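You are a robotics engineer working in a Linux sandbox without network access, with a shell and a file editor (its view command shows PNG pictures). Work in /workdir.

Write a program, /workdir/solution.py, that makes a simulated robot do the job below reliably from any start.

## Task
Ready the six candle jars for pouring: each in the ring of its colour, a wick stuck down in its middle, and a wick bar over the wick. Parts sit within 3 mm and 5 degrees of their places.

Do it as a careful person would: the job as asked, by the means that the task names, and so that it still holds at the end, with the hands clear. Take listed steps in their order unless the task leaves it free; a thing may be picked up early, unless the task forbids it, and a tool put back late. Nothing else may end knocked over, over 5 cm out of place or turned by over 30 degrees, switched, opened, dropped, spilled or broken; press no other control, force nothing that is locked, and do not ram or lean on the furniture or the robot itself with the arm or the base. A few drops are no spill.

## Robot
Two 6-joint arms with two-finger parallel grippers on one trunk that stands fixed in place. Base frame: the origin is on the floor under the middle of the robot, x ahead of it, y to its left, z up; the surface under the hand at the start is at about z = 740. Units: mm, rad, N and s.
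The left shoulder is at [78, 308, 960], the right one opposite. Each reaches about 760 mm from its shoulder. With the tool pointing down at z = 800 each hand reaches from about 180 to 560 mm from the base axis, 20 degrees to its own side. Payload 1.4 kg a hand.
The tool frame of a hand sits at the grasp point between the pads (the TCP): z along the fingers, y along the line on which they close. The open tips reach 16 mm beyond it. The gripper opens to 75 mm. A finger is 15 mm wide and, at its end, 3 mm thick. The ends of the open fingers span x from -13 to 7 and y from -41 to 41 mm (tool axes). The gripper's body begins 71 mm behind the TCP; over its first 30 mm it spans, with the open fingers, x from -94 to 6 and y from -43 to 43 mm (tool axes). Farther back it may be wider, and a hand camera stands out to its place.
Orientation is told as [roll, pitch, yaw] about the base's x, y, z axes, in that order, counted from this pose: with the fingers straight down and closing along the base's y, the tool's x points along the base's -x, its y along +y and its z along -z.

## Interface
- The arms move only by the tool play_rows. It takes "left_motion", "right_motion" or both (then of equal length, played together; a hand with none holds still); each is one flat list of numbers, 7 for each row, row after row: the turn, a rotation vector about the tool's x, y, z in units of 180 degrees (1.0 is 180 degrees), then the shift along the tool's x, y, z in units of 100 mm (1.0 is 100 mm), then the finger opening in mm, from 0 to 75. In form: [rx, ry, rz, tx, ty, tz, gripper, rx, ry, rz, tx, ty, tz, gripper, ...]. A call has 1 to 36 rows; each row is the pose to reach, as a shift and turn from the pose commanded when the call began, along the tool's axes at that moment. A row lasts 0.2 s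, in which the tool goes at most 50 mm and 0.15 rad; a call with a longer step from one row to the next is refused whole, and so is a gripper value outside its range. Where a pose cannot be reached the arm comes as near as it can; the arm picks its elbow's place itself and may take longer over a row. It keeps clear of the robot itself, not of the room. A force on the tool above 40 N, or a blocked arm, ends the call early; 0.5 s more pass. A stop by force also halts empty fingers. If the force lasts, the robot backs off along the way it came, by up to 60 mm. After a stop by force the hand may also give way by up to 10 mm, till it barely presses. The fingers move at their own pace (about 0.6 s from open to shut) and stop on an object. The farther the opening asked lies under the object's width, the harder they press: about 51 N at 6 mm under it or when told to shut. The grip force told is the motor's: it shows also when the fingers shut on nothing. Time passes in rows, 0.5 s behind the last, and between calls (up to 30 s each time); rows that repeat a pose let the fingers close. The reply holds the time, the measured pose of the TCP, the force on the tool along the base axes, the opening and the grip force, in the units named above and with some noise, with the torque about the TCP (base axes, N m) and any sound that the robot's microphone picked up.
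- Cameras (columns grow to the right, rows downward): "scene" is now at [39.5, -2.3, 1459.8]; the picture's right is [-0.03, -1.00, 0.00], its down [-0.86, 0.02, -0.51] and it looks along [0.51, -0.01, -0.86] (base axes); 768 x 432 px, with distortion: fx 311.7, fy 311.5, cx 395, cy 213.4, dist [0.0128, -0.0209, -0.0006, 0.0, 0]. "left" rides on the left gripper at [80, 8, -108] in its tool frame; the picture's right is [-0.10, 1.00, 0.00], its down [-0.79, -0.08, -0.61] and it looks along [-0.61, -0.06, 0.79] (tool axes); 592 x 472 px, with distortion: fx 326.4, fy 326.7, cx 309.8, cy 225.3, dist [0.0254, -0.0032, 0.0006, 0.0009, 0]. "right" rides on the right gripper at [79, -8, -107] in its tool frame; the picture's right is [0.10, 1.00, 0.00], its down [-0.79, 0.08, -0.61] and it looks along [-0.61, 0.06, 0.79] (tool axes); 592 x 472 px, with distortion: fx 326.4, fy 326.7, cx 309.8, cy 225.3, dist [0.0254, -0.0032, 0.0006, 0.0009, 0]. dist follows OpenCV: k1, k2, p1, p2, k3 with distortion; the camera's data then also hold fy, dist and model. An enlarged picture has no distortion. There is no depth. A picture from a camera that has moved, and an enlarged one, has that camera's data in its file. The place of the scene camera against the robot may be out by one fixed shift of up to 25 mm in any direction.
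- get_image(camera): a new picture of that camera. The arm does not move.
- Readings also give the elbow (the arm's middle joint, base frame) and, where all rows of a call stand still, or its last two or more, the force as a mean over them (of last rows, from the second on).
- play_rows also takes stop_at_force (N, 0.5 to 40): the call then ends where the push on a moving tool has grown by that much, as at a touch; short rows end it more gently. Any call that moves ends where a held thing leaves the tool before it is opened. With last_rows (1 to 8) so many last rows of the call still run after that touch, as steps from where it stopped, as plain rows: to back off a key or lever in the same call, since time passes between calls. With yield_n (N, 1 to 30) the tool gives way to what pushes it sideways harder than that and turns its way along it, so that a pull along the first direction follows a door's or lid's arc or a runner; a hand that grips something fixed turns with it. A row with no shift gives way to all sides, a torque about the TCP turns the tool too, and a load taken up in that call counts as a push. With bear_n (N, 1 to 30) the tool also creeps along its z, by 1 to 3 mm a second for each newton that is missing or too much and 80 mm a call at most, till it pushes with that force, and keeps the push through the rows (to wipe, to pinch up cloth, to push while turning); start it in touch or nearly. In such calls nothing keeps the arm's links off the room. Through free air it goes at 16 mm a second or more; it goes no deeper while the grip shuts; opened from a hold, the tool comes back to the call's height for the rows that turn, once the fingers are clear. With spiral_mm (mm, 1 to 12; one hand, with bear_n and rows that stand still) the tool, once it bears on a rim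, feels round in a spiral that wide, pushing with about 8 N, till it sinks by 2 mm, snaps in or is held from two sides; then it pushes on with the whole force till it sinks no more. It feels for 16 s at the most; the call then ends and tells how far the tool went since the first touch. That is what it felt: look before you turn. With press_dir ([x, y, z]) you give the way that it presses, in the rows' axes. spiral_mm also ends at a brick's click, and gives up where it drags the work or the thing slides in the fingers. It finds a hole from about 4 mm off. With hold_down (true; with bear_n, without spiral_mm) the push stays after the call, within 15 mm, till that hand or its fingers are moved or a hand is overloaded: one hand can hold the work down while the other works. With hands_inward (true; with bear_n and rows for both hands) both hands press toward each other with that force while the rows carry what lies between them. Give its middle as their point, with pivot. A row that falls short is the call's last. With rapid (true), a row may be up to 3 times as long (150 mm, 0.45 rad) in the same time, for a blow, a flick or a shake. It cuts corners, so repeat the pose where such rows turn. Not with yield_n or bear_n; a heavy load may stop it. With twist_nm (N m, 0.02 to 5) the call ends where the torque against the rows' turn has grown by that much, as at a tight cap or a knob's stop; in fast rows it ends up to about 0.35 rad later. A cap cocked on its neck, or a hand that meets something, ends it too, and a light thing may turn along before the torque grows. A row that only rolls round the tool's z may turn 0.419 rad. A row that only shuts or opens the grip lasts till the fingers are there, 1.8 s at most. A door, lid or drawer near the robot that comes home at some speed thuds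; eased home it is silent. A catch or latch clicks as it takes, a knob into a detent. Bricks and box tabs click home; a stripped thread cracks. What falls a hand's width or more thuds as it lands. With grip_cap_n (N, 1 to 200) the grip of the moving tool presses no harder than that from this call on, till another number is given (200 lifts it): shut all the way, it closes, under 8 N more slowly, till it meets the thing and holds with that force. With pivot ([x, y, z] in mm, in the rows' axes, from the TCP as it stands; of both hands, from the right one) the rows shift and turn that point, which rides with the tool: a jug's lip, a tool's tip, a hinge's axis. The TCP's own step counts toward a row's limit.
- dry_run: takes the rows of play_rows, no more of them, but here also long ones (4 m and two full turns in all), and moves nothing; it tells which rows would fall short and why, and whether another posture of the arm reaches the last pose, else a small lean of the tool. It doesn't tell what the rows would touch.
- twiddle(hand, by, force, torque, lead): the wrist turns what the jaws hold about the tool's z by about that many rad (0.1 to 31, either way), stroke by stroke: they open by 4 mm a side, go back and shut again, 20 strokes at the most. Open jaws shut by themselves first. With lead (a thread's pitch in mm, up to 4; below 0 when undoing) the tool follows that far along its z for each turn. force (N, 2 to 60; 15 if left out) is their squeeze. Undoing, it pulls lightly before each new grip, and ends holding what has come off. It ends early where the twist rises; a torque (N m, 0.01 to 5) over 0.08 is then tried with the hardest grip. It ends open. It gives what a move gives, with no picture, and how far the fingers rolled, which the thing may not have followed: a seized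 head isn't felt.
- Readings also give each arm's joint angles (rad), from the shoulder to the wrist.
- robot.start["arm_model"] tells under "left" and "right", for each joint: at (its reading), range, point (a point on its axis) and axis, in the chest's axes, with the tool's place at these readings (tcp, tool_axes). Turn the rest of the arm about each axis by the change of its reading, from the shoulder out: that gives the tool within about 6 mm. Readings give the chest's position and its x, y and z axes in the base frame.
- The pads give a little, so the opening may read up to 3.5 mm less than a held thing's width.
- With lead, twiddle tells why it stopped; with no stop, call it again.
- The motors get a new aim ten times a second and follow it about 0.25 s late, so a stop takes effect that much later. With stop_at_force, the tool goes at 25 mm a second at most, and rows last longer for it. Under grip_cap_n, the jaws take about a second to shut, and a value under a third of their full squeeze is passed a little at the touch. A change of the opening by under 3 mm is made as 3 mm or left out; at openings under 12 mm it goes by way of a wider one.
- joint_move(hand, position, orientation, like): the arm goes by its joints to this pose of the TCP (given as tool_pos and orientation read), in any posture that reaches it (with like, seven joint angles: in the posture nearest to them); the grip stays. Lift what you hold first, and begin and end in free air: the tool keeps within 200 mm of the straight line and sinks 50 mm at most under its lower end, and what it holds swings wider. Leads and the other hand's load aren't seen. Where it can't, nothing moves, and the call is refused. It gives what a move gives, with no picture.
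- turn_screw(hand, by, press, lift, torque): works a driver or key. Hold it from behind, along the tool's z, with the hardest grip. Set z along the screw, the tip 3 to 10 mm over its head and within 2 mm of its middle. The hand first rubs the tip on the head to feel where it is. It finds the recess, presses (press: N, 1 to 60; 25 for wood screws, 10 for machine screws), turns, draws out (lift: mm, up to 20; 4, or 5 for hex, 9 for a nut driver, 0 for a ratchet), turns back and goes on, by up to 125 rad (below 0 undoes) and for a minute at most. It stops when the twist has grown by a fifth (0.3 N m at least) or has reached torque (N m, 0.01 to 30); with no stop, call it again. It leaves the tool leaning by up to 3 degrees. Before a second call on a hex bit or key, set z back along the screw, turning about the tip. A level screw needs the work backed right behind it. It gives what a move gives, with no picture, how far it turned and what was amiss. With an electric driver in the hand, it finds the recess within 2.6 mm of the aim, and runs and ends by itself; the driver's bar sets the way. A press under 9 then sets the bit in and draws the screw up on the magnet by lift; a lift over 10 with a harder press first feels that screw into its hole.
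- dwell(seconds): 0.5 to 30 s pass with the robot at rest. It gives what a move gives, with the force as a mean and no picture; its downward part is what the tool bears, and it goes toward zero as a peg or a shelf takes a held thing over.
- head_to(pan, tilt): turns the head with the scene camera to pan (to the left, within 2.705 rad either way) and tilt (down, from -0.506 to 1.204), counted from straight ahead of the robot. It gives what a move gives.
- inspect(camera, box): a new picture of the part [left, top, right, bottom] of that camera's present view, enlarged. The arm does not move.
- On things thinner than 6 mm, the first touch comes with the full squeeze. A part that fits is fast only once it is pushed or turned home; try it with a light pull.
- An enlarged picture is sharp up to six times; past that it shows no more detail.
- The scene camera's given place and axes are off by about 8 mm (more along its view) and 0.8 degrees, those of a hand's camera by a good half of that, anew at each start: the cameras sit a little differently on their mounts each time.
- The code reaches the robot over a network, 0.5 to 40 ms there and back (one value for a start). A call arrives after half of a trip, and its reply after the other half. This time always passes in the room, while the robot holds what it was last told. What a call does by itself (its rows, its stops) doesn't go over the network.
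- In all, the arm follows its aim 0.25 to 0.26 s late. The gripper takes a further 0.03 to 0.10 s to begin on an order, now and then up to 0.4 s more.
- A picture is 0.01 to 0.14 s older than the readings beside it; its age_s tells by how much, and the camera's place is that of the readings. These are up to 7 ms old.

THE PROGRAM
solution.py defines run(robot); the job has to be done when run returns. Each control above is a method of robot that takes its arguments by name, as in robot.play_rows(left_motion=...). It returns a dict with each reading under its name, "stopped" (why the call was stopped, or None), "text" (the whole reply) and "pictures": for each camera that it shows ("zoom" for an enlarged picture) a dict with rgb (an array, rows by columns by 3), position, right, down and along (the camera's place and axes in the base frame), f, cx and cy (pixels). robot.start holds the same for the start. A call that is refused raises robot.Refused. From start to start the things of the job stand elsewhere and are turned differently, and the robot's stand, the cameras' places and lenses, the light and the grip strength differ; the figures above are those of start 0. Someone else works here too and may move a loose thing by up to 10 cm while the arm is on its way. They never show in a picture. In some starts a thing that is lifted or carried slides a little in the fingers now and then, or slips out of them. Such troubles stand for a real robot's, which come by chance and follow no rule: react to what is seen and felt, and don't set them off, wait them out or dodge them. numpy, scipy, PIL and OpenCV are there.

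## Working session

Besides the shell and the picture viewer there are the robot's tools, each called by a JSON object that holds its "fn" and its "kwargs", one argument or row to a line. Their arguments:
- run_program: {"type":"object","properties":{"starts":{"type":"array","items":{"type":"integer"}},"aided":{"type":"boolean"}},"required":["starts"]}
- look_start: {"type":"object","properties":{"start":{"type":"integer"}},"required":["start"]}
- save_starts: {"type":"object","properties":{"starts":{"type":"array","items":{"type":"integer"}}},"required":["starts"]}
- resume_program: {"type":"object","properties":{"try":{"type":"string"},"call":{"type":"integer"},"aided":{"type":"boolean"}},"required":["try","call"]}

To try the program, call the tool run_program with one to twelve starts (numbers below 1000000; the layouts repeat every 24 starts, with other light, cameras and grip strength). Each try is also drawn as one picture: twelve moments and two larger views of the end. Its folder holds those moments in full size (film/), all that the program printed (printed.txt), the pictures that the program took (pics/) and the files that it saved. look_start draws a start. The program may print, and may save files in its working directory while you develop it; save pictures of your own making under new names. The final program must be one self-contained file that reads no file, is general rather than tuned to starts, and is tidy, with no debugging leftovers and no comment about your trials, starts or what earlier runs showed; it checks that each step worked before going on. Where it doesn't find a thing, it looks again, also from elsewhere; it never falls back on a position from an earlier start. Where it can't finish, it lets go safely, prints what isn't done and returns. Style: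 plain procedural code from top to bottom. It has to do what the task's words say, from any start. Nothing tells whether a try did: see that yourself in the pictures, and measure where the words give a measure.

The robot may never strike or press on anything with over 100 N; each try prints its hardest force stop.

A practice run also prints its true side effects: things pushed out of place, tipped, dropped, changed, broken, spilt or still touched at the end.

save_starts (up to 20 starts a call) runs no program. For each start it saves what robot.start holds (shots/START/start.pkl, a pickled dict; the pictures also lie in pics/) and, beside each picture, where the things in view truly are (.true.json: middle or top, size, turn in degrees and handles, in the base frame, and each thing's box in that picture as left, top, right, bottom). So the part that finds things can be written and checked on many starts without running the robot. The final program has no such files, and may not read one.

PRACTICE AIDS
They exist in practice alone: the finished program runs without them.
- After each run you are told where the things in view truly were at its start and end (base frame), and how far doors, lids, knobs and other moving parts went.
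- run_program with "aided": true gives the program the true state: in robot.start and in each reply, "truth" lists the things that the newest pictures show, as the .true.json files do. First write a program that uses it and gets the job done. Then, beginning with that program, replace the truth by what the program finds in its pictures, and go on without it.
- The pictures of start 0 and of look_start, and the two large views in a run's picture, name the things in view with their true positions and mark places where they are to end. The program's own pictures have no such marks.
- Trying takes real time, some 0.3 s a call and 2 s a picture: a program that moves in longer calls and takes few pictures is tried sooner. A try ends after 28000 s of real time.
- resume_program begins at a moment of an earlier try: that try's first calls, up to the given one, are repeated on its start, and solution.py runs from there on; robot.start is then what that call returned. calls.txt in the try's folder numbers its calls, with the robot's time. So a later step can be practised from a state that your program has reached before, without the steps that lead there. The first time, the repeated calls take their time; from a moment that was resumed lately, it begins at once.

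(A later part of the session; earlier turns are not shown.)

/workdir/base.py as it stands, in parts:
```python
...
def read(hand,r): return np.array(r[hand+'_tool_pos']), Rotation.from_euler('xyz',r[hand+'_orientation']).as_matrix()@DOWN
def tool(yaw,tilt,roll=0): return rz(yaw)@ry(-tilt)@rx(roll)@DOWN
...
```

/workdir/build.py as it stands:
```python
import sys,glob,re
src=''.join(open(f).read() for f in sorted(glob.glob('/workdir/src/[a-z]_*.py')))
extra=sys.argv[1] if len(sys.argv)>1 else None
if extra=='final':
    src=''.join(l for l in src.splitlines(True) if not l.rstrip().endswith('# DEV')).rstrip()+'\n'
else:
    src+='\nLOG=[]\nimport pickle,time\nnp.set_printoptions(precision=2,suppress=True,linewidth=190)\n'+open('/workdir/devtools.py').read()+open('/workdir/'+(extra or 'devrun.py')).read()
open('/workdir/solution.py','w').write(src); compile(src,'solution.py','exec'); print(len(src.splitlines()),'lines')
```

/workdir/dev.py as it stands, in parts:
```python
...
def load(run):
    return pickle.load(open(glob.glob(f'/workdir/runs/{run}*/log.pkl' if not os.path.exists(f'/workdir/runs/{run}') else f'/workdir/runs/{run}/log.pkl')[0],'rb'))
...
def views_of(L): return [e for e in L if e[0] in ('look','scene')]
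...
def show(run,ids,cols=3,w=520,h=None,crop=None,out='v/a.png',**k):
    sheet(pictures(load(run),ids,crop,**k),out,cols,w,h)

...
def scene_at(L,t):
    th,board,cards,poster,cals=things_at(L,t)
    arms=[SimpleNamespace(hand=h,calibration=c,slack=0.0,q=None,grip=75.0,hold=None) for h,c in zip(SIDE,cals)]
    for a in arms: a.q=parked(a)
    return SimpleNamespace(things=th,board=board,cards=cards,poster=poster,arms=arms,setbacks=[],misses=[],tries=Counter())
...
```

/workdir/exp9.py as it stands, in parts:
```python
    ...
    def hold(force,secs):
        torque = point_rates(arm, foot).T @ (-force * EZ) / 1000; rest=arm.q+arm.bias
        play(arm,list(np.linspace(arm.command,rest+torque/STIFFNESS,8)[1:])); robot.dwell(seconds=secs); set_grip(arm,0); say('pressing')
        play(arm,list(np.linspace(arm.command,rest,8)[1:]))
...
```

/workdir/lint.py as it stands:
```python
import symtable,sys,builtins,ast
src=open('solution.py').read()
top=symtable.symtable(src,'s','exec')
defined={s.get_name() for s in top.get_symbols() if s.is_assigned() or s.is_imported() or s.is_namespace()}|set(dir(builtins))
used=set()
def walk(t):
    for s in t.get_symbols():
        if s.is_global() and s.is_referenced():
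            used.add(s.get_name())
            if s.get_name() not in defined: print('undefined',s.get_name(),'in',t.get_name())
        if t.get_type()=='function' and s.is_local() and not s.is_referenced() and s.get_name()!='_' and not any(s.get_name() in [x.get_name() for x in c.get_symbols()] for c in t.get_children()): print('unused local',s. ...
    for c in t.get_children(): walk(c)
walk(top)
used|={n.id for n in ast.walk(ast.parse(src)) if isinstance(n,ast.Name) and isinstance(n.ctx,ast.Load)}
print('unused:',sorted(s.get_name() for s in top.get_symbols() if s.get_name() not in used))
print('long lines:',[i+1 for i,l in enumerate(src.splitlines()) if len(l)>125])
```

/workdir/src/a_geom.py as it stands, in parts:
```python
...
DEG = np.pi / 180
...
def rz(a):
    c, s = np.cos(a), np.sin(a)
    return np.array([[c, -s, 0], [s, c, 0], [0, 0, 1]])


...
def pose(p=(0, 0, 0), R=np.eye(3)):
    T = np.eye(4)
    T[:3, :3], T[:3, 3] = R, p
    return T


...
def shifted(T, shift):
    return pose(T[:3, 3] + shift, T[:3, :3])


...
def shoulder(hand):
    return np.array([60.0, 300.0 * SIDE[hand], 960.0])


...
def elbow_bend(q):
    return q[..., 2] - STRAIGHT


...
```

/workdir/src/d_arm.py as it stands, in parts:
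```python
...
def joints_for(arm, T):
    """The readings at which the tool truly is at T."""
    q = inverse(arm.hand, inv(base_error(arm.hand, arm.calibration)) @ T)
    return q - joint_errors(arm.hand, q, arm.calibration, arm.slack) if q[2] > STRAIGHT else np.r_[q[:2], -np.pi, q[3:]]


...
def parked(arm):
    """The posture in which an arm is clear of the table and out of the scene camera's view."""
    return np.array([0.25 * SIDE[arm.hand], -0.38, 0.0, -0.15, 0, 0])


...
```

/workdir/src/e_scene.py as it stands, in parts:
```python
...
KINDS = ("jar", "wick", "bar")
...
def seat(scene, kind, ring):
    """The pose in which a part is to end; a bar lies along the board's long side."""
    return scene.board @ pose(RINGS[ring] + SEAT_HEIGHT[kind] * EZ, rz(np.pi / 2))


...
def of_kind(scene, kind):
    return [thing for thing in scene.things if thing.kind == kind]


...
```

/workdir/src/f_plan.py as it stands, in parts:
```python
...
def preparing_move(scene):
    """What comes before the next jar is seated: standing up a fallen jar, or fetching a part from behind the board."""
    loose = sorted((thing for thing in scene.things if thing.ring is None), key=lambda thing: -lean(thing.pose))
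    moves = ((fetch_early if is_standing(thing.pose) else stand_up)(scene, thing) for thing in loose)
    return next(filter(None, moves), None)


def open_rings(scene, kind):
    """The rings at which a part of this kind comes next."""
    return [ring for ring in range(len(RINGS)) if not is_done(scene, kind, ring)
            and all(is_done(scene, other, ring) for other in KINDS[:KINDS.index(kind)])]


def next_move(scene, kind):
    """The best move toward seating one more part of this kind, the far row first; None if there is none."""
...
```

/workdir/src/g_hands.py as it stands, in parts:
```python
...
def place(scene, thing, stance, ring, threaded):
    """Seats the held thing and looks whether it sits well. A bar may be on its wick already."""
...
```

{"fn": "run_program", "kwargs": {
  "starts": [92,20,19],
  "aided": true
}}

```text
start 92: the program ran to its end; ended at 161 s after 115 calls; force stops 0; side effects: none; picture: runs/061_start92/film.png
truly, at the start (base frame, mm): candle jar middle [749.0, 181.0, 770.0], turned -61.0 degrees; tabbed wick middle [303.0, -250.0, 789.0], turned -76.0 degrees; wick bar middle [663.0, -265.0, 747.0], turned -83.0 degrees; candle jar middle [567.0, 234.0, 770.0], turned 39.0 degrees; tabbed wick middle [317.0, -309.0, 789.0], turned -76.0 degrees; wick bar middle [563.0, -340.0, 747.0], turned -15.0 degrees; candle jar middle [699.0, 390.0, 770.0], turned -133.0 degrees; tabbed wick middle [332.0, -367.0, 789.0], turned -76.0 degrees; wick bar middle [461.0, -434.0, 747.0], turned -2.0 degrees; candle jar middle [552.0, 114.0, 770.0], turned 106.0 degrees; tabbed wick middle [361.0, -236.0, 789.0], turned -76.0 degrees; wick bar middle [637.0, -446.0, 747.0], turned -5.0 degrees; candle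 jar middle [390.0, 411.0, 770.0], turned 70.0 degrees; tabbed wick middle [376.0, -294.0, 789.0], turned -76.0 degrees; wick bar middle [482.0, -509.0, 747.0], turned 13.0 degrees; candle jar middle [335.0, 93.0, 770.0], turned 114.0 degrees
truly, at the end (base frame, mm): candle jar middle [749.0, 181.0, 770.0], turned -61.0 degrees; tabbed wick middle [303.0, -250.0, 789.0], turned -76.0 degrees; wick bar middle [663.0, -265.0, 747.0], turned -83.0 degrees; candle jar middle [567.0, 234.0, 770.0], turned 39.0 degrees; tabbed wick middle [317.0, -308.0, 789.0], turned -76.0 degrees; wick bar middle [563.0, -340.0, 747.0], turned -15.0 degrees; candle jar middle [699.0, 390.0, 770.0], turned -133.0 degrees; tabbed wick middle [332.0, -366.0, 789.0], turned -76.0 degrees; wick bar middle [461.0, -434.0, 747.0], turned -2.0 degrees; candle jar middle [552.0, 114.0, 770.0], turned 106.0 degrees; tabbed wick middle [364.0, -235.0, 789.0], turned -75.0 degrees; wick bar middle [637.0, -446.0, 747.0], turned -5.0 degrees; candle jar middle [390.0, 411.0, 770.0], turned 70.0 degrees; tabbed wick middle [376.0, -293.0, 789.0], turned -76.0 degrees; wick bar middle [482.0, -509.0, 747.0], turned 13.0 degrees; candle jar middle [335.0, 93.0, 770.0], turned 114.0 degrees
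[([778.0, -568.0], 127), ([690.0, -271.0], 97), ([662.0, -451.0], 174)]
out of reach True 7
[([724.0, -589.0], 109), ([690.0, -270.0], 96), ([662.0, -451.0], 174)]
out of reach False 0
[([663.0, -595.0], 94), ([690.0, -270.0], 97), ([662.0, -451.0], 174)]

start 20: the program ran to its end; ended at 165 s after 116 calls; force stops 0; side effects: none; picture: runs/061_start20/film.png
truly, at the start (base frame, mm): candle jar middle [749.0, 181.0, 770.0], turned -61.0 degrees; tabbed wick middle [303.0, -250.0, 789.0], turned -76.0 degrees; wick bar middle [663.0, -265.0, 747.0], turned -83.0 degrees; candle jar middle [567.0, 234.0, 770.0], turned 39.0 degrees; tabbed wick middle [317.0, -309.0, 789.0], turned -76.0 degrees; wick bar middle [563.0, -340.0, 747.0], turned -15.0 degrees; candle jar middle [699.0, 390.0, 770.0], turned -133.0 degrees; tabbed wick middle [332.0, -367.0, 789.0], turned -76.0 degrees; wick bar middle [461.0, -434.0, 747.0], turned -2.0 degrees; candle jar middle [552.0, 114.0, 770.0], turned 106.0 degrees; tabbed wick middle [361.0, -236.0, 789.0], turned -76.0 degrees; candle jar middle [390.0, 411.0, 770.0], turned 70.0 degrees; tabbed wick middle [376.0, -294.0, 789.0], turned -76.0 degrees; wick bar middle [482.0, -509.0, 747.0], turned 13.0 degrees; candle jar middle [335.0, 93.0, 770.0], turned 114.0 degrees; tabbed wick middle [390.0, -352.0, 789.0], turned -76.0 degrees
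truly, at the end (base frame, mm): candle jar middle [749.0, 181.0, 770.0], turned -61.0 degrees; tabbed wick middle [303.0, -251.0, 789.0], turned -76.0 degrees; wick bar middle [663.0, -265.0, 747.0], turned -83.0 degrees; candle jar middle [567.0, 234.0, 770.0], turned 39.0 degrees; tabbed wick middle [317.0, -309.0, 789.0], turned -76.0 degrees; wick bar middle [563.0, -340.0, 747.0], turned -15.0 degrees; candle jar middle [699.0, 390.0, 770.0], turned -133.0 degrees; tabbed wick middle [332.0, -367.0, 789.0], turned -76.0 degrees; wick bar middle [461.0, -434.0, 747.0], turned -2.0 degrees; candle jar middle [552.0, 114.0, 770.0], turned 106.0 degrees; tabbed wick middle [368.0, -235.0, 789.0], turned -75.0 degrees; wick bar middle [637.0, -446.0, 747.0], turned -5.0 degrees; candle jar middle [390.0, 411.0, 770.0], turned 70.0 degrees; tabbed wick middle [376.0, -294.0, 789.0], turned -76.0 degrees; wick bar middle [482.0, -509.0, 747.0], turned 13.0 degrees; candle jar middle [335.0, 93.0, 770.0], turned 114.0 degrees
[([725.0, -577.0], 127), ([635.0, -279.0], 97), ([608.0, -459.0], 174)]
out of reach True 9
[([668.0, -597.0], 107), ([636.0, -278.0], 97), ([608.0, -459.0], 174)]
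out of reach False 0
[([606.0, -597.0], 75), ([636.0, -278.0], 97), ([608.0, -459.0], 174)]

start 19: the program ran to its end; ended at 144 s after 117 calls; force stops 0; side effects: none; picture: runs/061_start19/film.png
truly, at the start (base frame, mm): candle jar middle [522.0, 254.0, 770.0], turned 78.0 degrees; tabbed wick middle [301.0, -172.0, 789.0], turned -78.0 degrees; wick bar middle [502.0, -258.0, 747.0], turned -26.0 degrees; candle jar middle [623.0, 194.0, 770.0], turned 77.0 degrees; tabbed wick middle [313.0, -231.0, 789.0], turned -78.0 degrees; wick bar middle [595.0, -253.0, 747.0], turned 0.0 degrees; candle jar middle [248.0, 243.0, 770.0], turned 77.0 degrees; tabbed wick middle [325.0, -290.0, 789.0], turned -78.0 degrees; wick bar middle [773.0, -227.0, 747.0], turned -173.0 degrees; candle jar middle [712.0, 392.0, 770.0], turned 129.0 degrees; tabbed wick middle [360.0, -160.0, 789.0], turned -78.0 degrees; wick bar middle [706.0, -271.0, 747.0], turned -5.0 degrees; candle jar middle [394.0, 401.0, 770.0], turned 43.0 degrees; tabbed wick middle [372.0, -219.0, 789.0], turned -78.0 degrees; wick bar middle [588.0, -398.0, 747.0], turned 14.0 degrees; candle jar middle [327.0, 66.0, 770.0], turned 120.0 degrees
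truly, at the end (base frame, mm): candle jar middle [522.0, 254.0, 770.0], turned 78.0 degrees; tabbed wick middle [301.0, -173.0, 789.0], turned -79.0 degrees; wick bar middle [502.0, -258.0, 747.0], turned -26.0 degrees; candle jar middle [623.0, 194.0, 770.0], turned 77.0 degrees; tabbed wick middle [313.0, -231.0, 789.0], turned -79.0 degrees; wick bar middle [595.0, -253.0, 747.0], turned 0.0 degrees; candle jar middle [248.0, 243.0, 770.0], turned 77.0 degrees; tabbed wick middle [325.0, -290.0, 789.0], turned -79.0 degrees; wick bar middle [702.0, -325.0, 747.0], turned 88.0 degrees; candle jar middle [712.0, 392.0, 770.0], turned 129.0 degrees; tabbed wick middle [360.0, -161.0, 789.0], turned -79.0 degrees; wick bar middle [686.0, -284.0, 747.0], turned -92.0 degrees; candle jar middle [394.0, 401.0, 770.0], turned 43.0 degrees; tabbed wick middle [372.0, -220.0, 789.0], turned -79.0 degrees; wick bar middle [588.0, -398.0, 747.0], turned 14.0 degrees; candle jar middle [327.0, 66.0, 770.0], turned 120.0 degrees
[([768.0, -217.0], 6), ([700.0, -259.0], 174), ([636.0, -467.0], -3)]
out of reach False 0
[([749.0, -277.0], 149), ([697.0, -266.0], 150), ([636.0, -467.0], -3)]
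out of reach False 0
[([695.0, -313.0], 88), ([680.0, -272.0], 87), ([636.0, -467.0], -4)]
```

```bash
cd /workdir; grep -E "MOVE|pick|aimed|sunk|raked|SETB" runs/061_start92/notes.txt runs/061_start20/notes.txt | cut -d: -f2- | cut -c1-170; cat > t128.py <<'E'
from dev import *
L=load('061_start92'); V=views_of(L); ids=[i for i,e in enumerate(V) if e[0]=='look'][10:]
show('061_start92',ids[:4],cols=2,w=520,out='v/a.png',marks=False)
from multiprocessing import Pool
def plan(a):
    run,p,yaw=a
    L=load(run); s=scene_at([next(e for e in L if e[0]=='things')],1e9); out=[]
    t=max(of_kind(s,'bar'), key=lambda t: np.linalg.norm(t.pose[:3, 3] - shoulder('right')))
    if p: t.pose=pose([*p,740],rz(yaw*DEG))
    for n in range(45):
        m=(preparing_move(s) if open_rings(s,'jar') else None) or next(filter(None,(next_move(s,kk) for kk in KINDS)),None)
        if m is None: break
        t=m.thing; arm=m.pick.arm; arm.q=parked(arm); arm.grip=m.pick.opening
        tl=round(np.arccos(-m.pick.tool[2,2])/DEG); bend=elbow_bend(joints_for(arm,m.pick.tool))/DEG
        if m.rake: out.append('RAKE'); s.tries['rake']+=1; m.rake.bar.pose=shifted(m.rake.bar.pose,0.75*m.rake.stroke)@pose(R=rz(-18*DEG)); continue
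        if m.place is None: out.append('TURN%s:%d/t%do%db%d'%(t.pose[:2,3].round(),m.pick.cost,tl,m.pick.hold[2] if m.pick.hold else -1,bend)); t.pose=m.pick.part; s.setbacks.append(m.pick.tool); continue
        if m.ring is None: out.append('%s-%s:%d/t%do%db%d'%(t.kind[0],arm.hand[0],m.pick.cost,tl,m.pick.hold[2],bend))
        else: out.append('%s%s%s:%d+%d'%(t.kind[0],m.ring,arm.hand[0],m.pick.cost,m.place.cost))
        if m.ring is None: t.pose=m.place.part
        else: t.pose,t.ring,t.good=seat(s,t.kind,m.ring),m.ring,True
    return '%s %d %s'%(a,sum(bool(t.good) for t in s.things),' '.join(out))
with Pool(2) as p:
    for line in p.imap(plan,[('056_start92',None,0),('049_start20',None,0),('056_start92',(724,-589),109),('049_start20',(668,-597),107)]): print(line)
E
python3 t128.py
```

```text
  47.4 MOVE  wick [ 387.7 -238.4  745. ]/0.0/0.0 None right 7.29 [ 387.7 -238.4  827. ]/-169.4/175.0 [ 387.7 -238.4  827. ]/-169.4/175.0
  61.4 pick #33 wick [ 387.7 -238.4  745. ]/0.0/0.0 [ 388.6 -239.9  744.9]/0.0/0.0 0.87
  75.2 pick #34 bar [ 778.1 -568.4  740. ]/126.9/0.0 [ 787.8 -572.2  741.4]/127.0/0.0 0.95
  86.8 aimed  [ 6.95 -2.59 27.84]
  88.3 sunk  [ 0.02  0.3  -1.84] 57.72
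  97.1 raked  [ 3.15  3.4  -1.22] [ 4.  -1.  -0.5]
 105.3 aimed  [3.3  0.7  6.48]
 106.4 sunk  [-1.06 -0.09  0.76] 0.49
 112.0 MOVE  wick [ 390.3 -238.6  744.9]/10.6/0.0 None right 0.08 [ 390.3 -238.6  826.9]/-169.5/175.0 [ 390.3 -238.6  826.9]/-169.5/175.0
 121.8 pick #39 wick [ 390.3 -238.6  744.9]/10.6/0.0 [ 389.6 -239.7  744.7]/10.6/0.0 0.91
 133.8 pick #40 bar [ 724.3 -589.2  740. ]/109.1/0.0 [ 730.4 -592.   741.8]/109.5/0.0 0.97
 136.5 aimed  [ 0.91 -0.04 13.29]
 137.7 sunk  [-1.34  0.91  0.51] 49.97
 141.2 raked  [ 3.14  0.37 -0.45] [ 6.4 -2.1 -1.7]
 149.3 aimed  [4.63 0.83 7.49]
 150.4 sunk  [ 0.65 -0.47  0.93] 0.16
  46.8 MOVE  wick [ 333.1 -247.3  745. ]/0.0/0.0 None right 9.01 [ 333.1 -247.3  827. ]/-169.1/175.0 [ 333.1 -247.3  827. ]/-169.1/175.0
  61.8 pick #33 wick [ 333.1 -247.3  745. ]/0.0/0.0 [ 334.4 -248.9  744.9]/0.0/0.0 0.91
  76.4 pick #34 bar [ 725.2 -576.6  740. ]/127.1/0.0 [ 730.1 -579.1  741.4]/127.5/0.0 0.97
  87.7 aimed  [ 4.38 -2.   19.42]
  89.5 sunk  [ 0.47 -0.22 -1.85] 57.31
  98.3 raked  [ 2.34  2.49 -2.38] [ 7.1 -1.9 -2.6]
 106.7 aimed  [4.24 0.06 6.8 ]
 107.8 sunk  [ 0.86 -0.01  1.  ] 0.55
 113.6 MOVE  wick [ 337.5 -247.2  744.9]/10.9/0.0 None right 0.09 [ 337.5 -247.2  826.9]/-169.2/175.0 [ 337.5 -247.2  826.9]/-169.2/175.0
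 122.7 pick #39 wick [ 337.5 -247.2  744.9]/10.9/0.0 [ 338.1 -248.6  744.7]/10.9/0.0 0.88
 134.9 pick #40 bar [ 668.1 -597.2  740. ]/107.0/0.0 [ 671.7 -600.3  741.2]/107.2/0.0 0.95
 138.5 aimed  [ 4.01 -2.3  19.65]
 140.0 sunk  [ 0.81 -1.04  3.87] 51.23
 143.3 raked  [ 1.27 -0.25 -0.35] [ 7.3 -3.3 -1.6]
 151.7 aimed  [5.76 0.28 6.54]
 152.8 sunk  [ 1.86 -0.06  0.39] 0.26
('056_start92', None, 0) 18 RAKE TURN[ 724. -586.]:23/t56o28b31 TURN[ 690. -271.]:6/t40o14b35 b-r:9/t40o30b43 j0l:1+1 j1l:3+5 j2r:0+0 j3l:17+5 j4l:1+1 j5l:3+5 w0r:1+1 w1r:1+1 w2r:0+0 w3r:0+0 w4r:0+0 w5r:0+0 b0r:2+16 b1r:2+10 b2r:0+9 b3r:0+2 b4r:0+2 b-r:25/t51o40b28 b5r:0+2
('049_start20', None, 0) 15 TURN[ 636. -278.]:7/t40o14b35 b-r:8/t40o30b43 RAKE TURN[ 672. -594.]:24/t56o28b30 j0l:1+1 j1l:20+18 j2r:0+0 j4l:1+1 j5l:3+4 w0r:1+1 w1r:1+1 w2r:0+0 w4r:0+0 w5r:0+0 b0r:2+16 b1r:2+10 b2r:0+9 b4r:0+2 b5r:0+2
('056_start92', (724, -589), 109) 18 TURN[ 724. -589.]:24/t56o28b30 TURN[ 690. -271.]:6/t40o14b35 b-r:9/t40o30b43 j0l:1+1 j1l:3+5 j2r:0+0 j3l:17+5 j4l:1+1 j5l:3+5 w0r:1+1 w1r:1+1 w2r:0+0 w3r:0+0 w4r:0+0 w5r:0+0 b0r:2+16 b1r:2+10 b2r:0+9 b3r:0+2 b4r:0+2 b-r:26/t51o40b28 b5r:0+2
('049_start20', (668, -597), 107) 15 TURN[ 636. -278.]:7/t40o14b35 b-r:8/t40o30b43 TURN[ 668. -597.]:23/t56o28b31 j0l:1+1 j1l:20+18 j2r:0+0 j4l:1+1 j5l:3+4 w0r:1+1 w1r:1+1 w2r:0+0 w4r:0+0 w5r:0+0 b0r:2+16 b1r:2+10 b2r:0+9 b4r:0+2 b5r:0+2
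```

View /workdir/runs/061_start92/film.png

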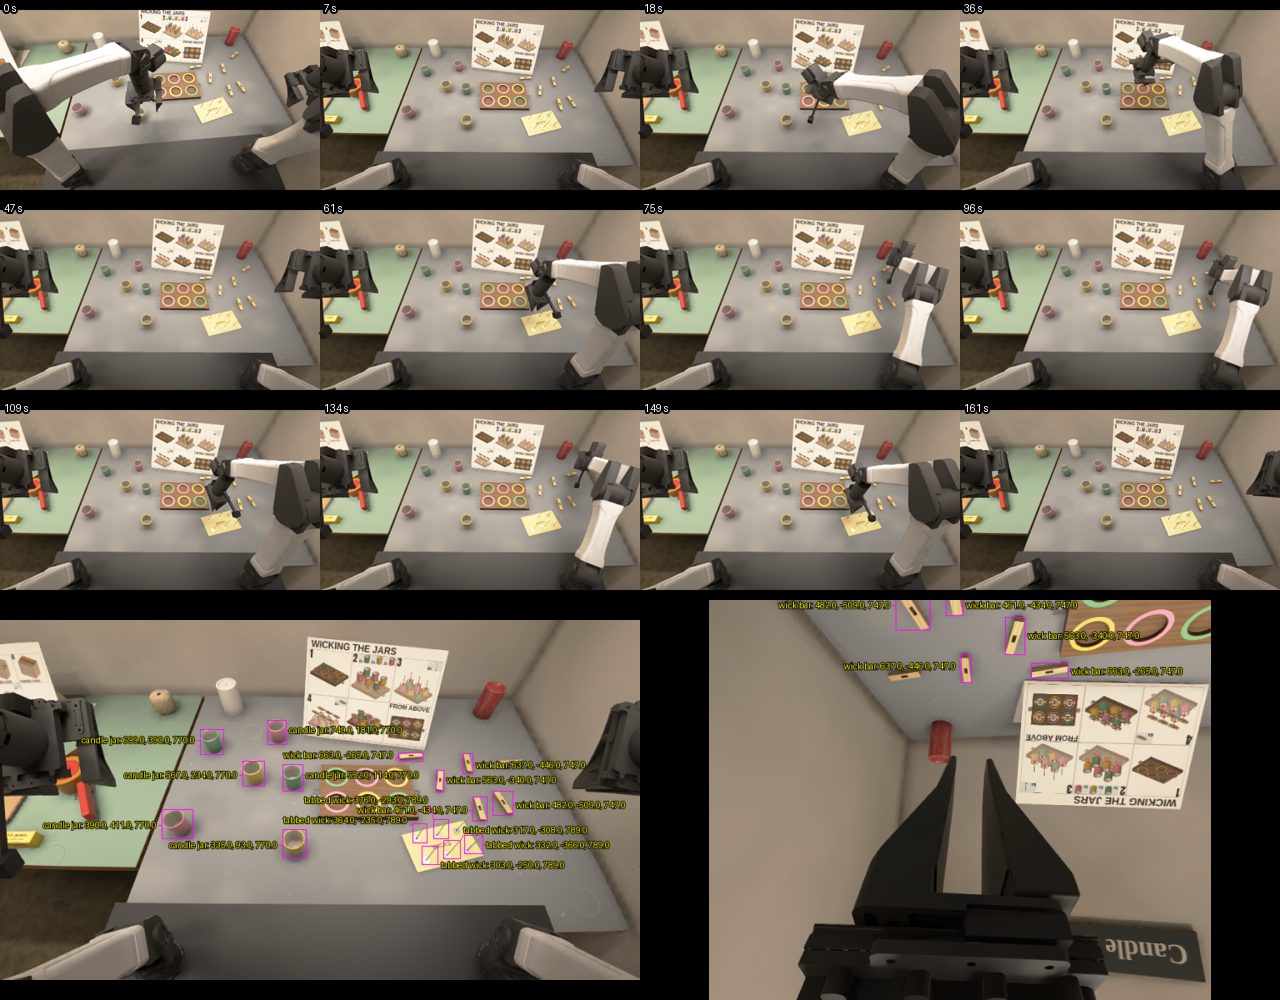

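```bash
cd /workdir && python3 build.py final && python3 lint.py | grep -v "unused local"; awk 'length>120' solution.py; wc -l solution.py; python3 -c "import ast;ast.parse(open('solution.py').read())"; grep -n "def rake_in" -B2 -A45 solution.py; grep -n "def fetch_early" -A60 solution.py
```

```text
2278 lines
unused: ['run']
long lines: []
2278 solution.py
1571-
1572-
1573:def rake_in(scene, bar):
1574-    """The best move that draws a far bar toward the robot with a loose wick, and puts that wick back."""
1575-    options = []
1576-    for wick in (thing for thing in of_kind(scene, "wick") if thing.ring is None):
1577-        for pick in ways_to_take(scene, wick).values():
1578-            pick.tool = shifted(pick.tool, (RAKE_GRIP - GRIP_HEIGHT["wick"]) * EZ)
1579-            rake = rake_stance(scene, bar, pick, obstacles(scene, wick, bar))
1580-            options.append(rake and make_plan(wick, pick.cost + rake.cost, pick, pick, rake=rake))
1581-    return cheapest(options)
1582-
1583-
1584-def in_the_way(scene, kind, ring):
1585-    """The uppermost thing that is on or near a seat, other than the parts that belong under it."""
1586-    centre, below = seat(scene, kind, ring)[None, :3, 3], KINDS[:KINDS.index(kind)]
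1587-    things = [thing for thing in scene.things if not (thing.ring == ring and thing.kind in below)
1588-              and plan_distances(columns_of(thing.kind, thing.pose), centre).min() < SEAT_ROOM[kind]]
1589-    return max(things, key=lambda thing: KINDS.index(thing.kind), default=None)
1590-
1591-
1592-def clear_away(scene, thing):
1593-    picks = ways_to_take(scene, thing)
1594-    return cheapest(carry(thing, picks, there) for there in ways_to_leave(scene, thing))
1595-
1596-
1597-def move_to(scene, kind, ring, things, picks):
1598-    """The best move toward seating one of these things, which can be picked from these stances, at a ring."""
1599-    there = in_the_way(scene, kind, ring)
1600-    if there and (there.kind != kind or ring not in there.rings):
1601-        return clear_away(scene, there)
1602-    places = all_stances(scene, kind, seat(scene, kind, ring), "place", there)
1603-    suited = [(thing, stances) for thing, stances in zip(things, picks)
1604-              if thing is there or (not there and thing.ring is None and ring in thing.rings)]
1605-    move = cheapest(carry(thing, stances, places, ring) for thing, stances in suited)
1606-    if places and (move is None or (move.cost > least_cost(places) + DETOUR[kind] + 8 and not there)):
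1607-        easiest = sorted((pair for pair in suited if pair[1]), key=lambda pair: least_cost(pair[1]))[:2]
1608-        move = cheapest([move] + [carry_by_stages(scene, thing, stances, places) for thing, stances in easiest])
1609-    return move
1610-
1611-
1612-def fetch_early(scene, thing):
1613-    """A move toward bringing out a loose part if it would be hard to get at once the board is full, else None."""
1614-    if apply(inv(scene.board), thing.pose[:3, 3])[0] < 0:
1615-        return None
1616-    full = [make_thing(kind, seat(scene, kind, ring), ring) for kind in KINDS[:2] for ring in range(len(RINGS))]
1617-    later = SimpleNamespace(**{**vars(scene), "things": scene.things + full})
1618-    now = least_cost(ways_to_take(scene, thing))
1612:def fetch_early(scene, thing):
1613-    """A move toward bringing out a loose part if it would be hard to get at once the board is full, else None."""
1614-    if apply(inv(scene.board), thing.pose[:3, 3])[0] < 0:
1615-        return None
1616-    full = [make_thing(kind, seat(scene, kind, ring), ring) for kind in KINDS[:2] for ring in range(len(RINGS))]
1617-    later = SimpleNamespace(**{**vars(scene), "things": scene.things + full})
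1618-    now = least_cost(ways_to_take(scene, thing))
1619-    if least_cost(ways_to_take(later, thing)) < max(AWKWARD / 2, now + 6):
1620-        return None
1621-    if thing.kind == "bar" and now == np.inf and scene.tries["rake"] < MOST_RAKES and out_of_reach(scene, thing):
1622-        return rake_in(scene, thing)
1623-    handier = turn_handy(scene, thing) if thing.kind == "bar" and now > AWKWARD else None
1624-    return handier if handier and handier.cost < now else clear_away(scene, thing)
1625-
1626-
1627-def preparing_move(scene):
1628-    """What comes before the next jar is seated: standing up a fallen jar, or fetching a part from behind the board."""
1629-    loose = sorted((thing for thing in scene.things if thing.ring is None), key=lambda thing: -lean(thing.pose))
1630-    moves = ((fetch_early if is_standing(thing.pose) else stand_up)(scene, thing) for thing in loose)
1631-    return next(filter(None, moves), None)
1632-
1633-
1634-def open_rings(scene, kind):
1635-    """The rings at which a part of this kind comes next."""
1636-    return [ring for ring in range(len(RINGS)) if not is_done(scene, kind, ring)
1637-            and all(is_done(scene, other, ring) for other in KINDS[:KINDS.index(kind)])]
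1638-
1639-
1640-def next_move(scene, kind):
1641-    """The best move toward seating one more part of this kind, the far row first; None if there is none."""
1642-    rings = open_rings(scene, kind)
1643-    things = [thing for thing in of_kind(scene, kind) if rings and not thing.good]
1644-    picks = [ways_to_take(scene, thing) for thing in things]
1645-    move = next(filter(None, (move_to(scene, kind, ring, things, picks) for ring in rings)), None)
1646-    if kind == "bar" and (move is None or move.pick.cost > AWKWARD and move.thing.ring is None):
1647-        handier = cheapest(turn_handy(scene, thing) for thing, stances in zip(things, picks)
1648-                           if thing.ring is None and least_cost(stances) > AWKWARD)
1649-        if handier and (move is None or handier.cost < move.pick.cost):
1650-            return handier
1651-    return move
1652-
1653-
1654-def raised(q, angle):
1655-    """The posture with the shoulder raised, and the wrist keeping the tool's tilt as far as it can."""
1656-    return np.clip(q + [0, -angle, 0, angle, 0, 0], Q_MIN, Q_MAX - 0.02)
1657-
1658-
1659-def route(arm, goal, columns, load):
1660-    """A joint path to goal, no higher than it must be to keep the hand and its load clear."""
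1661-    points, options = np.vstack([*hand_skin(arm.hand, arm.grip), load]), []
1662-    swollen = columns + np.outer(columns[:, -1] < 1000, SWELLING)
1663-
1664-    def least_gap(a, b, columns):
1665-        placed = (apply(tool_pose(arm, q), points) for q in np.linspace(a, b, int(np.abs(b - a).max() / 0.02) + 2))
1666-        return min(min(clearance(columns, at, SAFE_GAP), at[:, 2].min() - TABLE) for at in placed)
1667-
1668-    for height in np.arange(0, 330, 25):
1669-        up, over = (raised(q, max(0.0, TABLE + 75 + height - tool_pose(arm, q)[2, 3]) / 400) for q in (arm.q, goal))
1670-        short = SAFE_GAP - least_gap(up, over, swollen)
1671-        for end, top in ((arm.q, up), (goal, over)):
1672-            short += max(0.0, least_gap(end, end, columns) - least_gap(end, top, columns) - 2)
```

```bash
cd /workdir && cat src/h_job.py
```

```text
# ---------------------------------------------------------------- the job

PATIENCE = 20  # rounds that may pass without one more part sitting well
MOST_SEARCHES = 3


def set_up(scene):
    """Gets the arms out of the way, finds the board, and calibrates both arms against it."""
    for arm in scene.arms:
        synchronise(arm)
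        follow(arm, [[parked(arm)]])
    find_board(scene)
    scene.poster = find_poster(scene)
    for arm in scene.arms:
        calibrate_arm(arm, scene.board)


def back_off(scene, move, stance):
    """After a setback: sets down what the hand still holds, or else just clears away."""
    arm, thing = move.pick.arm, move.thing
    try:
        if arm.hold is not None and holds(arm, thing.kind):
            rise(arm, max(5.0, BOARD_TOP + WICK_HEIGHT + 8 - held_pose(arm)[2, 3]))
            spot = cheapest(there.get(move.pick.hold) for there in ways_to_leave(scene, thing))
            set_down(scene, thing, spot or move.pick)
            return
    except Trouble as trouble:
        report(trouble)
    let_go(arm, arm.width + 14, np.clip(stance.tool[2, 3] + stance.lift - tool_pose(arm)[2, 3], 0, 65))


def make_move(scene, move):
    """Carries a move out, and tells whether it went without a setback."""
    note("MOVE", None, move.thing.kind, move.thing.pose, move.ring, move.pick.arm.hand, move.cost, move.pick.tool, move.place and move.place.tool)  # DEV
    thing, stance = move.thing, move.pick
    threaded = thing.kind == "bar" and thing.ring is not None and thing.ring == move.ring
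    try:
        if move.place is None:
            scene.setbacks.append(stance.tool)
            turn_bar(scene, thing, stance)
            return True
        take(scene, thing, stance)
        if not threaded:
            rise(stance.arm, stance.lift)
            check_grip(stance.arm, thing.kind)
        if move.rake:
            rake_bar(scene, thing, move.rake)
        stance = move.place
        if move.ring is None:
            set_down(scene, thing, stance)
        else:
            place(scene, thing, stance, move.ring, threaded)
        return True
    except Trouble as trouble:
        report(trouble)
        scene.setbacks.append(stance.tool)
        scene.tries["setback", thing.kind] += 1
        back_off(scene, move, stance)
        return False


def look_at_seat(scene, thing):
    """Checks a seated part that is in doubt with a hand's camera, each time from another side."""
    top = stack(scene, thing.ring)[-1]
    stance = cheapest(all_stances(scene, top.kind, top.pose, "place", top).values())
    note("DOUBT", None, thing.kind, thing.ring)  # DEV
    if stance is None:
        thing.good = False
        return
    scene.setbacks.append(stance.tool)
    check_seat(scene, hover_over(scene, stance), thing)


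def hand_views(scene, arm):
    """Views of the table from a hand."""
    for yaw, reach in ((35, 250), (35, 430), (0, 430), (0, 250), (-40, 250), (-40, 430)):
        R = rz(SIDE[arm.hand] * yaw * DEG)
        tool = pose(shoulder(arm.hand) + R @ [reach, 0, -50], R @ tool_axes(0, 5 * DEG))
        if stance_cost(arm, tool, 0, [arm.grip], obstacles(scene)) < np.inf:
            travel(scene, arm, joints_for(arm, tool))
            yield look(arm)


def search_for(scene, kind):
    """Looks for missing parts from elsewhere: in other parts of the scene camera's view, then with the hands."""
    scene.tries["search", kind] += 1
    scene.misses += [thing.pose for thing in of_kind(scene, kind)
                     if thing.ring is None and not misses_at(scene, thing.pose) and not ways_to_take(scene, thing)]
    for x, y in product((300, 720), (520, 0, -520)):
        if is_short(scene, kind):
            view = zoom_on_table(scene, x, y, (220, 280))
            note("SEARCH", view, kind)  # DEV
            add_confirmed(scene, finds(scene, [(view, candidates(scene, view, kind))], kind, 0.12 * (kind == "jar")))
    for arm in scene.arms:
        for view in hand_views(scene, arm) if is_short(scene, kind) else ():
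            note("SEARCH", view, kind)  # DEV
            near = [T for T in candidates(scene, view, kind) if np.linalg.norm((T - view.camera)[:3, 3]) < 480]
            add_loose(scene, finds(scene, [(view, near)], kind, -0.15 * (kind == "bar")))
            if not is_short(scene, kind):
                break
        park(scene, arm)


def choose_move(scene, kind):
    """The next move toward seating the parts of this kind; where there is none, missing parts are searched for."""
    while open_rings(scene, kind):
        move = (preparing_move(scene) if kind == "jar" else None) or next_move(scene, kind)
        if move or scene.tries["search", kind] >= MOST_SEARCHES:
            return move
        search_for(scene, kind)
    return None


def wicks_to_press(scene):
    """The seated wicks that are off their middle or not stuck down. Threading a bar may undo the glue."""
    stacks = [stack(scene, ring) for ring in range(len(RINGS)) if scene.tries["press", ring] < MOST_PRESSES]
    return [parts[1] for parts in stacks if len(parts) > 1 and parts[0].good
            and (not parts[1].good or parts[-1].good and not parts[1].stuck)]


def one_round(scene):
    """Looks the table over and does the next thing; tells whether there was anything to do."""
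    for arm in scene.arms:
        park(scene, arm)
    survey(scene)
    note("SURVEY", None, [sum(t.ring is None for t in of_kind(scene, k)) for k in KINDS], "%.0f s" % time.process_time())  # DEV
    LOG.append(("things", pickle.dumps([scene.things, scene.board, scene.cards, scene.poster, [a.calibration for a in scene.arms]])))  # DEV
    doubtful = [thing for ring in range(len(RINGS)) for thing in stack(scene, ring) if thing.good is None]
    if doubtful:
        look_at_seat(scene, doubtful[0])
        return True
    move = None if wicks_to_press(scene) else next(filter(None, (choose_move(scene, kind) for kind in KINDS)), None)
    if move and not make_move(scene, move):
        return True
    wicks = wicks_to_press(scene)
    for wick in wicks:
        press_wick(scene, wick)
    return bool(move or wicks)


def finish(scene):
    """Takes the hands clear of the work, and tells what is not done."""
    for arm in scene.arms:
        try:
            park(scene, arm)
        except Trouble as trouble:
            report(trouble)
    for kind, ring in product(KINDS, range(len(RINGS))):
        if not is_done(scene, kind, ring):
            print("Not done: the %s of ring %d." % (kind, ring + 1))
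        elif kind == "wick" and not seated(scene, kind, ring).stuck:
            print("Not done: the wick of ring %d may not be stuck down." % (ring + 1))


def run(robot):
    scene = SimpleNamespace(robot=robot, arms=[make_arm(robot, hand) for hand in SIDE], things=[], cards=[],
                            setbacks=[], misses=[], tries=Counter())
    SCENES.append(scene)  # DEV
    try:
        set_up(scene)
    except Trouble as trouble:
        print("Nothing is done: %s." % trouble)
        return
    progress = [0]
    while len(progress) - np.argmax(progress) <= PATIENCE:
        try:
            if not one_round(scene):
                break
        except Trouble as trouble:
            report(trouble)
        progress.append(sum(bool(thing.good) for thing in scene.things))
    finish(scene)
```

```bash
cd /workdir && mkdir -p src_062 && cp src/*.py src_062/ && cp solution.py src_062/solution_062.py.txt && grep -c "DEV" solution.py; grep -n "open(\|pickle\|truth" solution.py
```

```text
0
```

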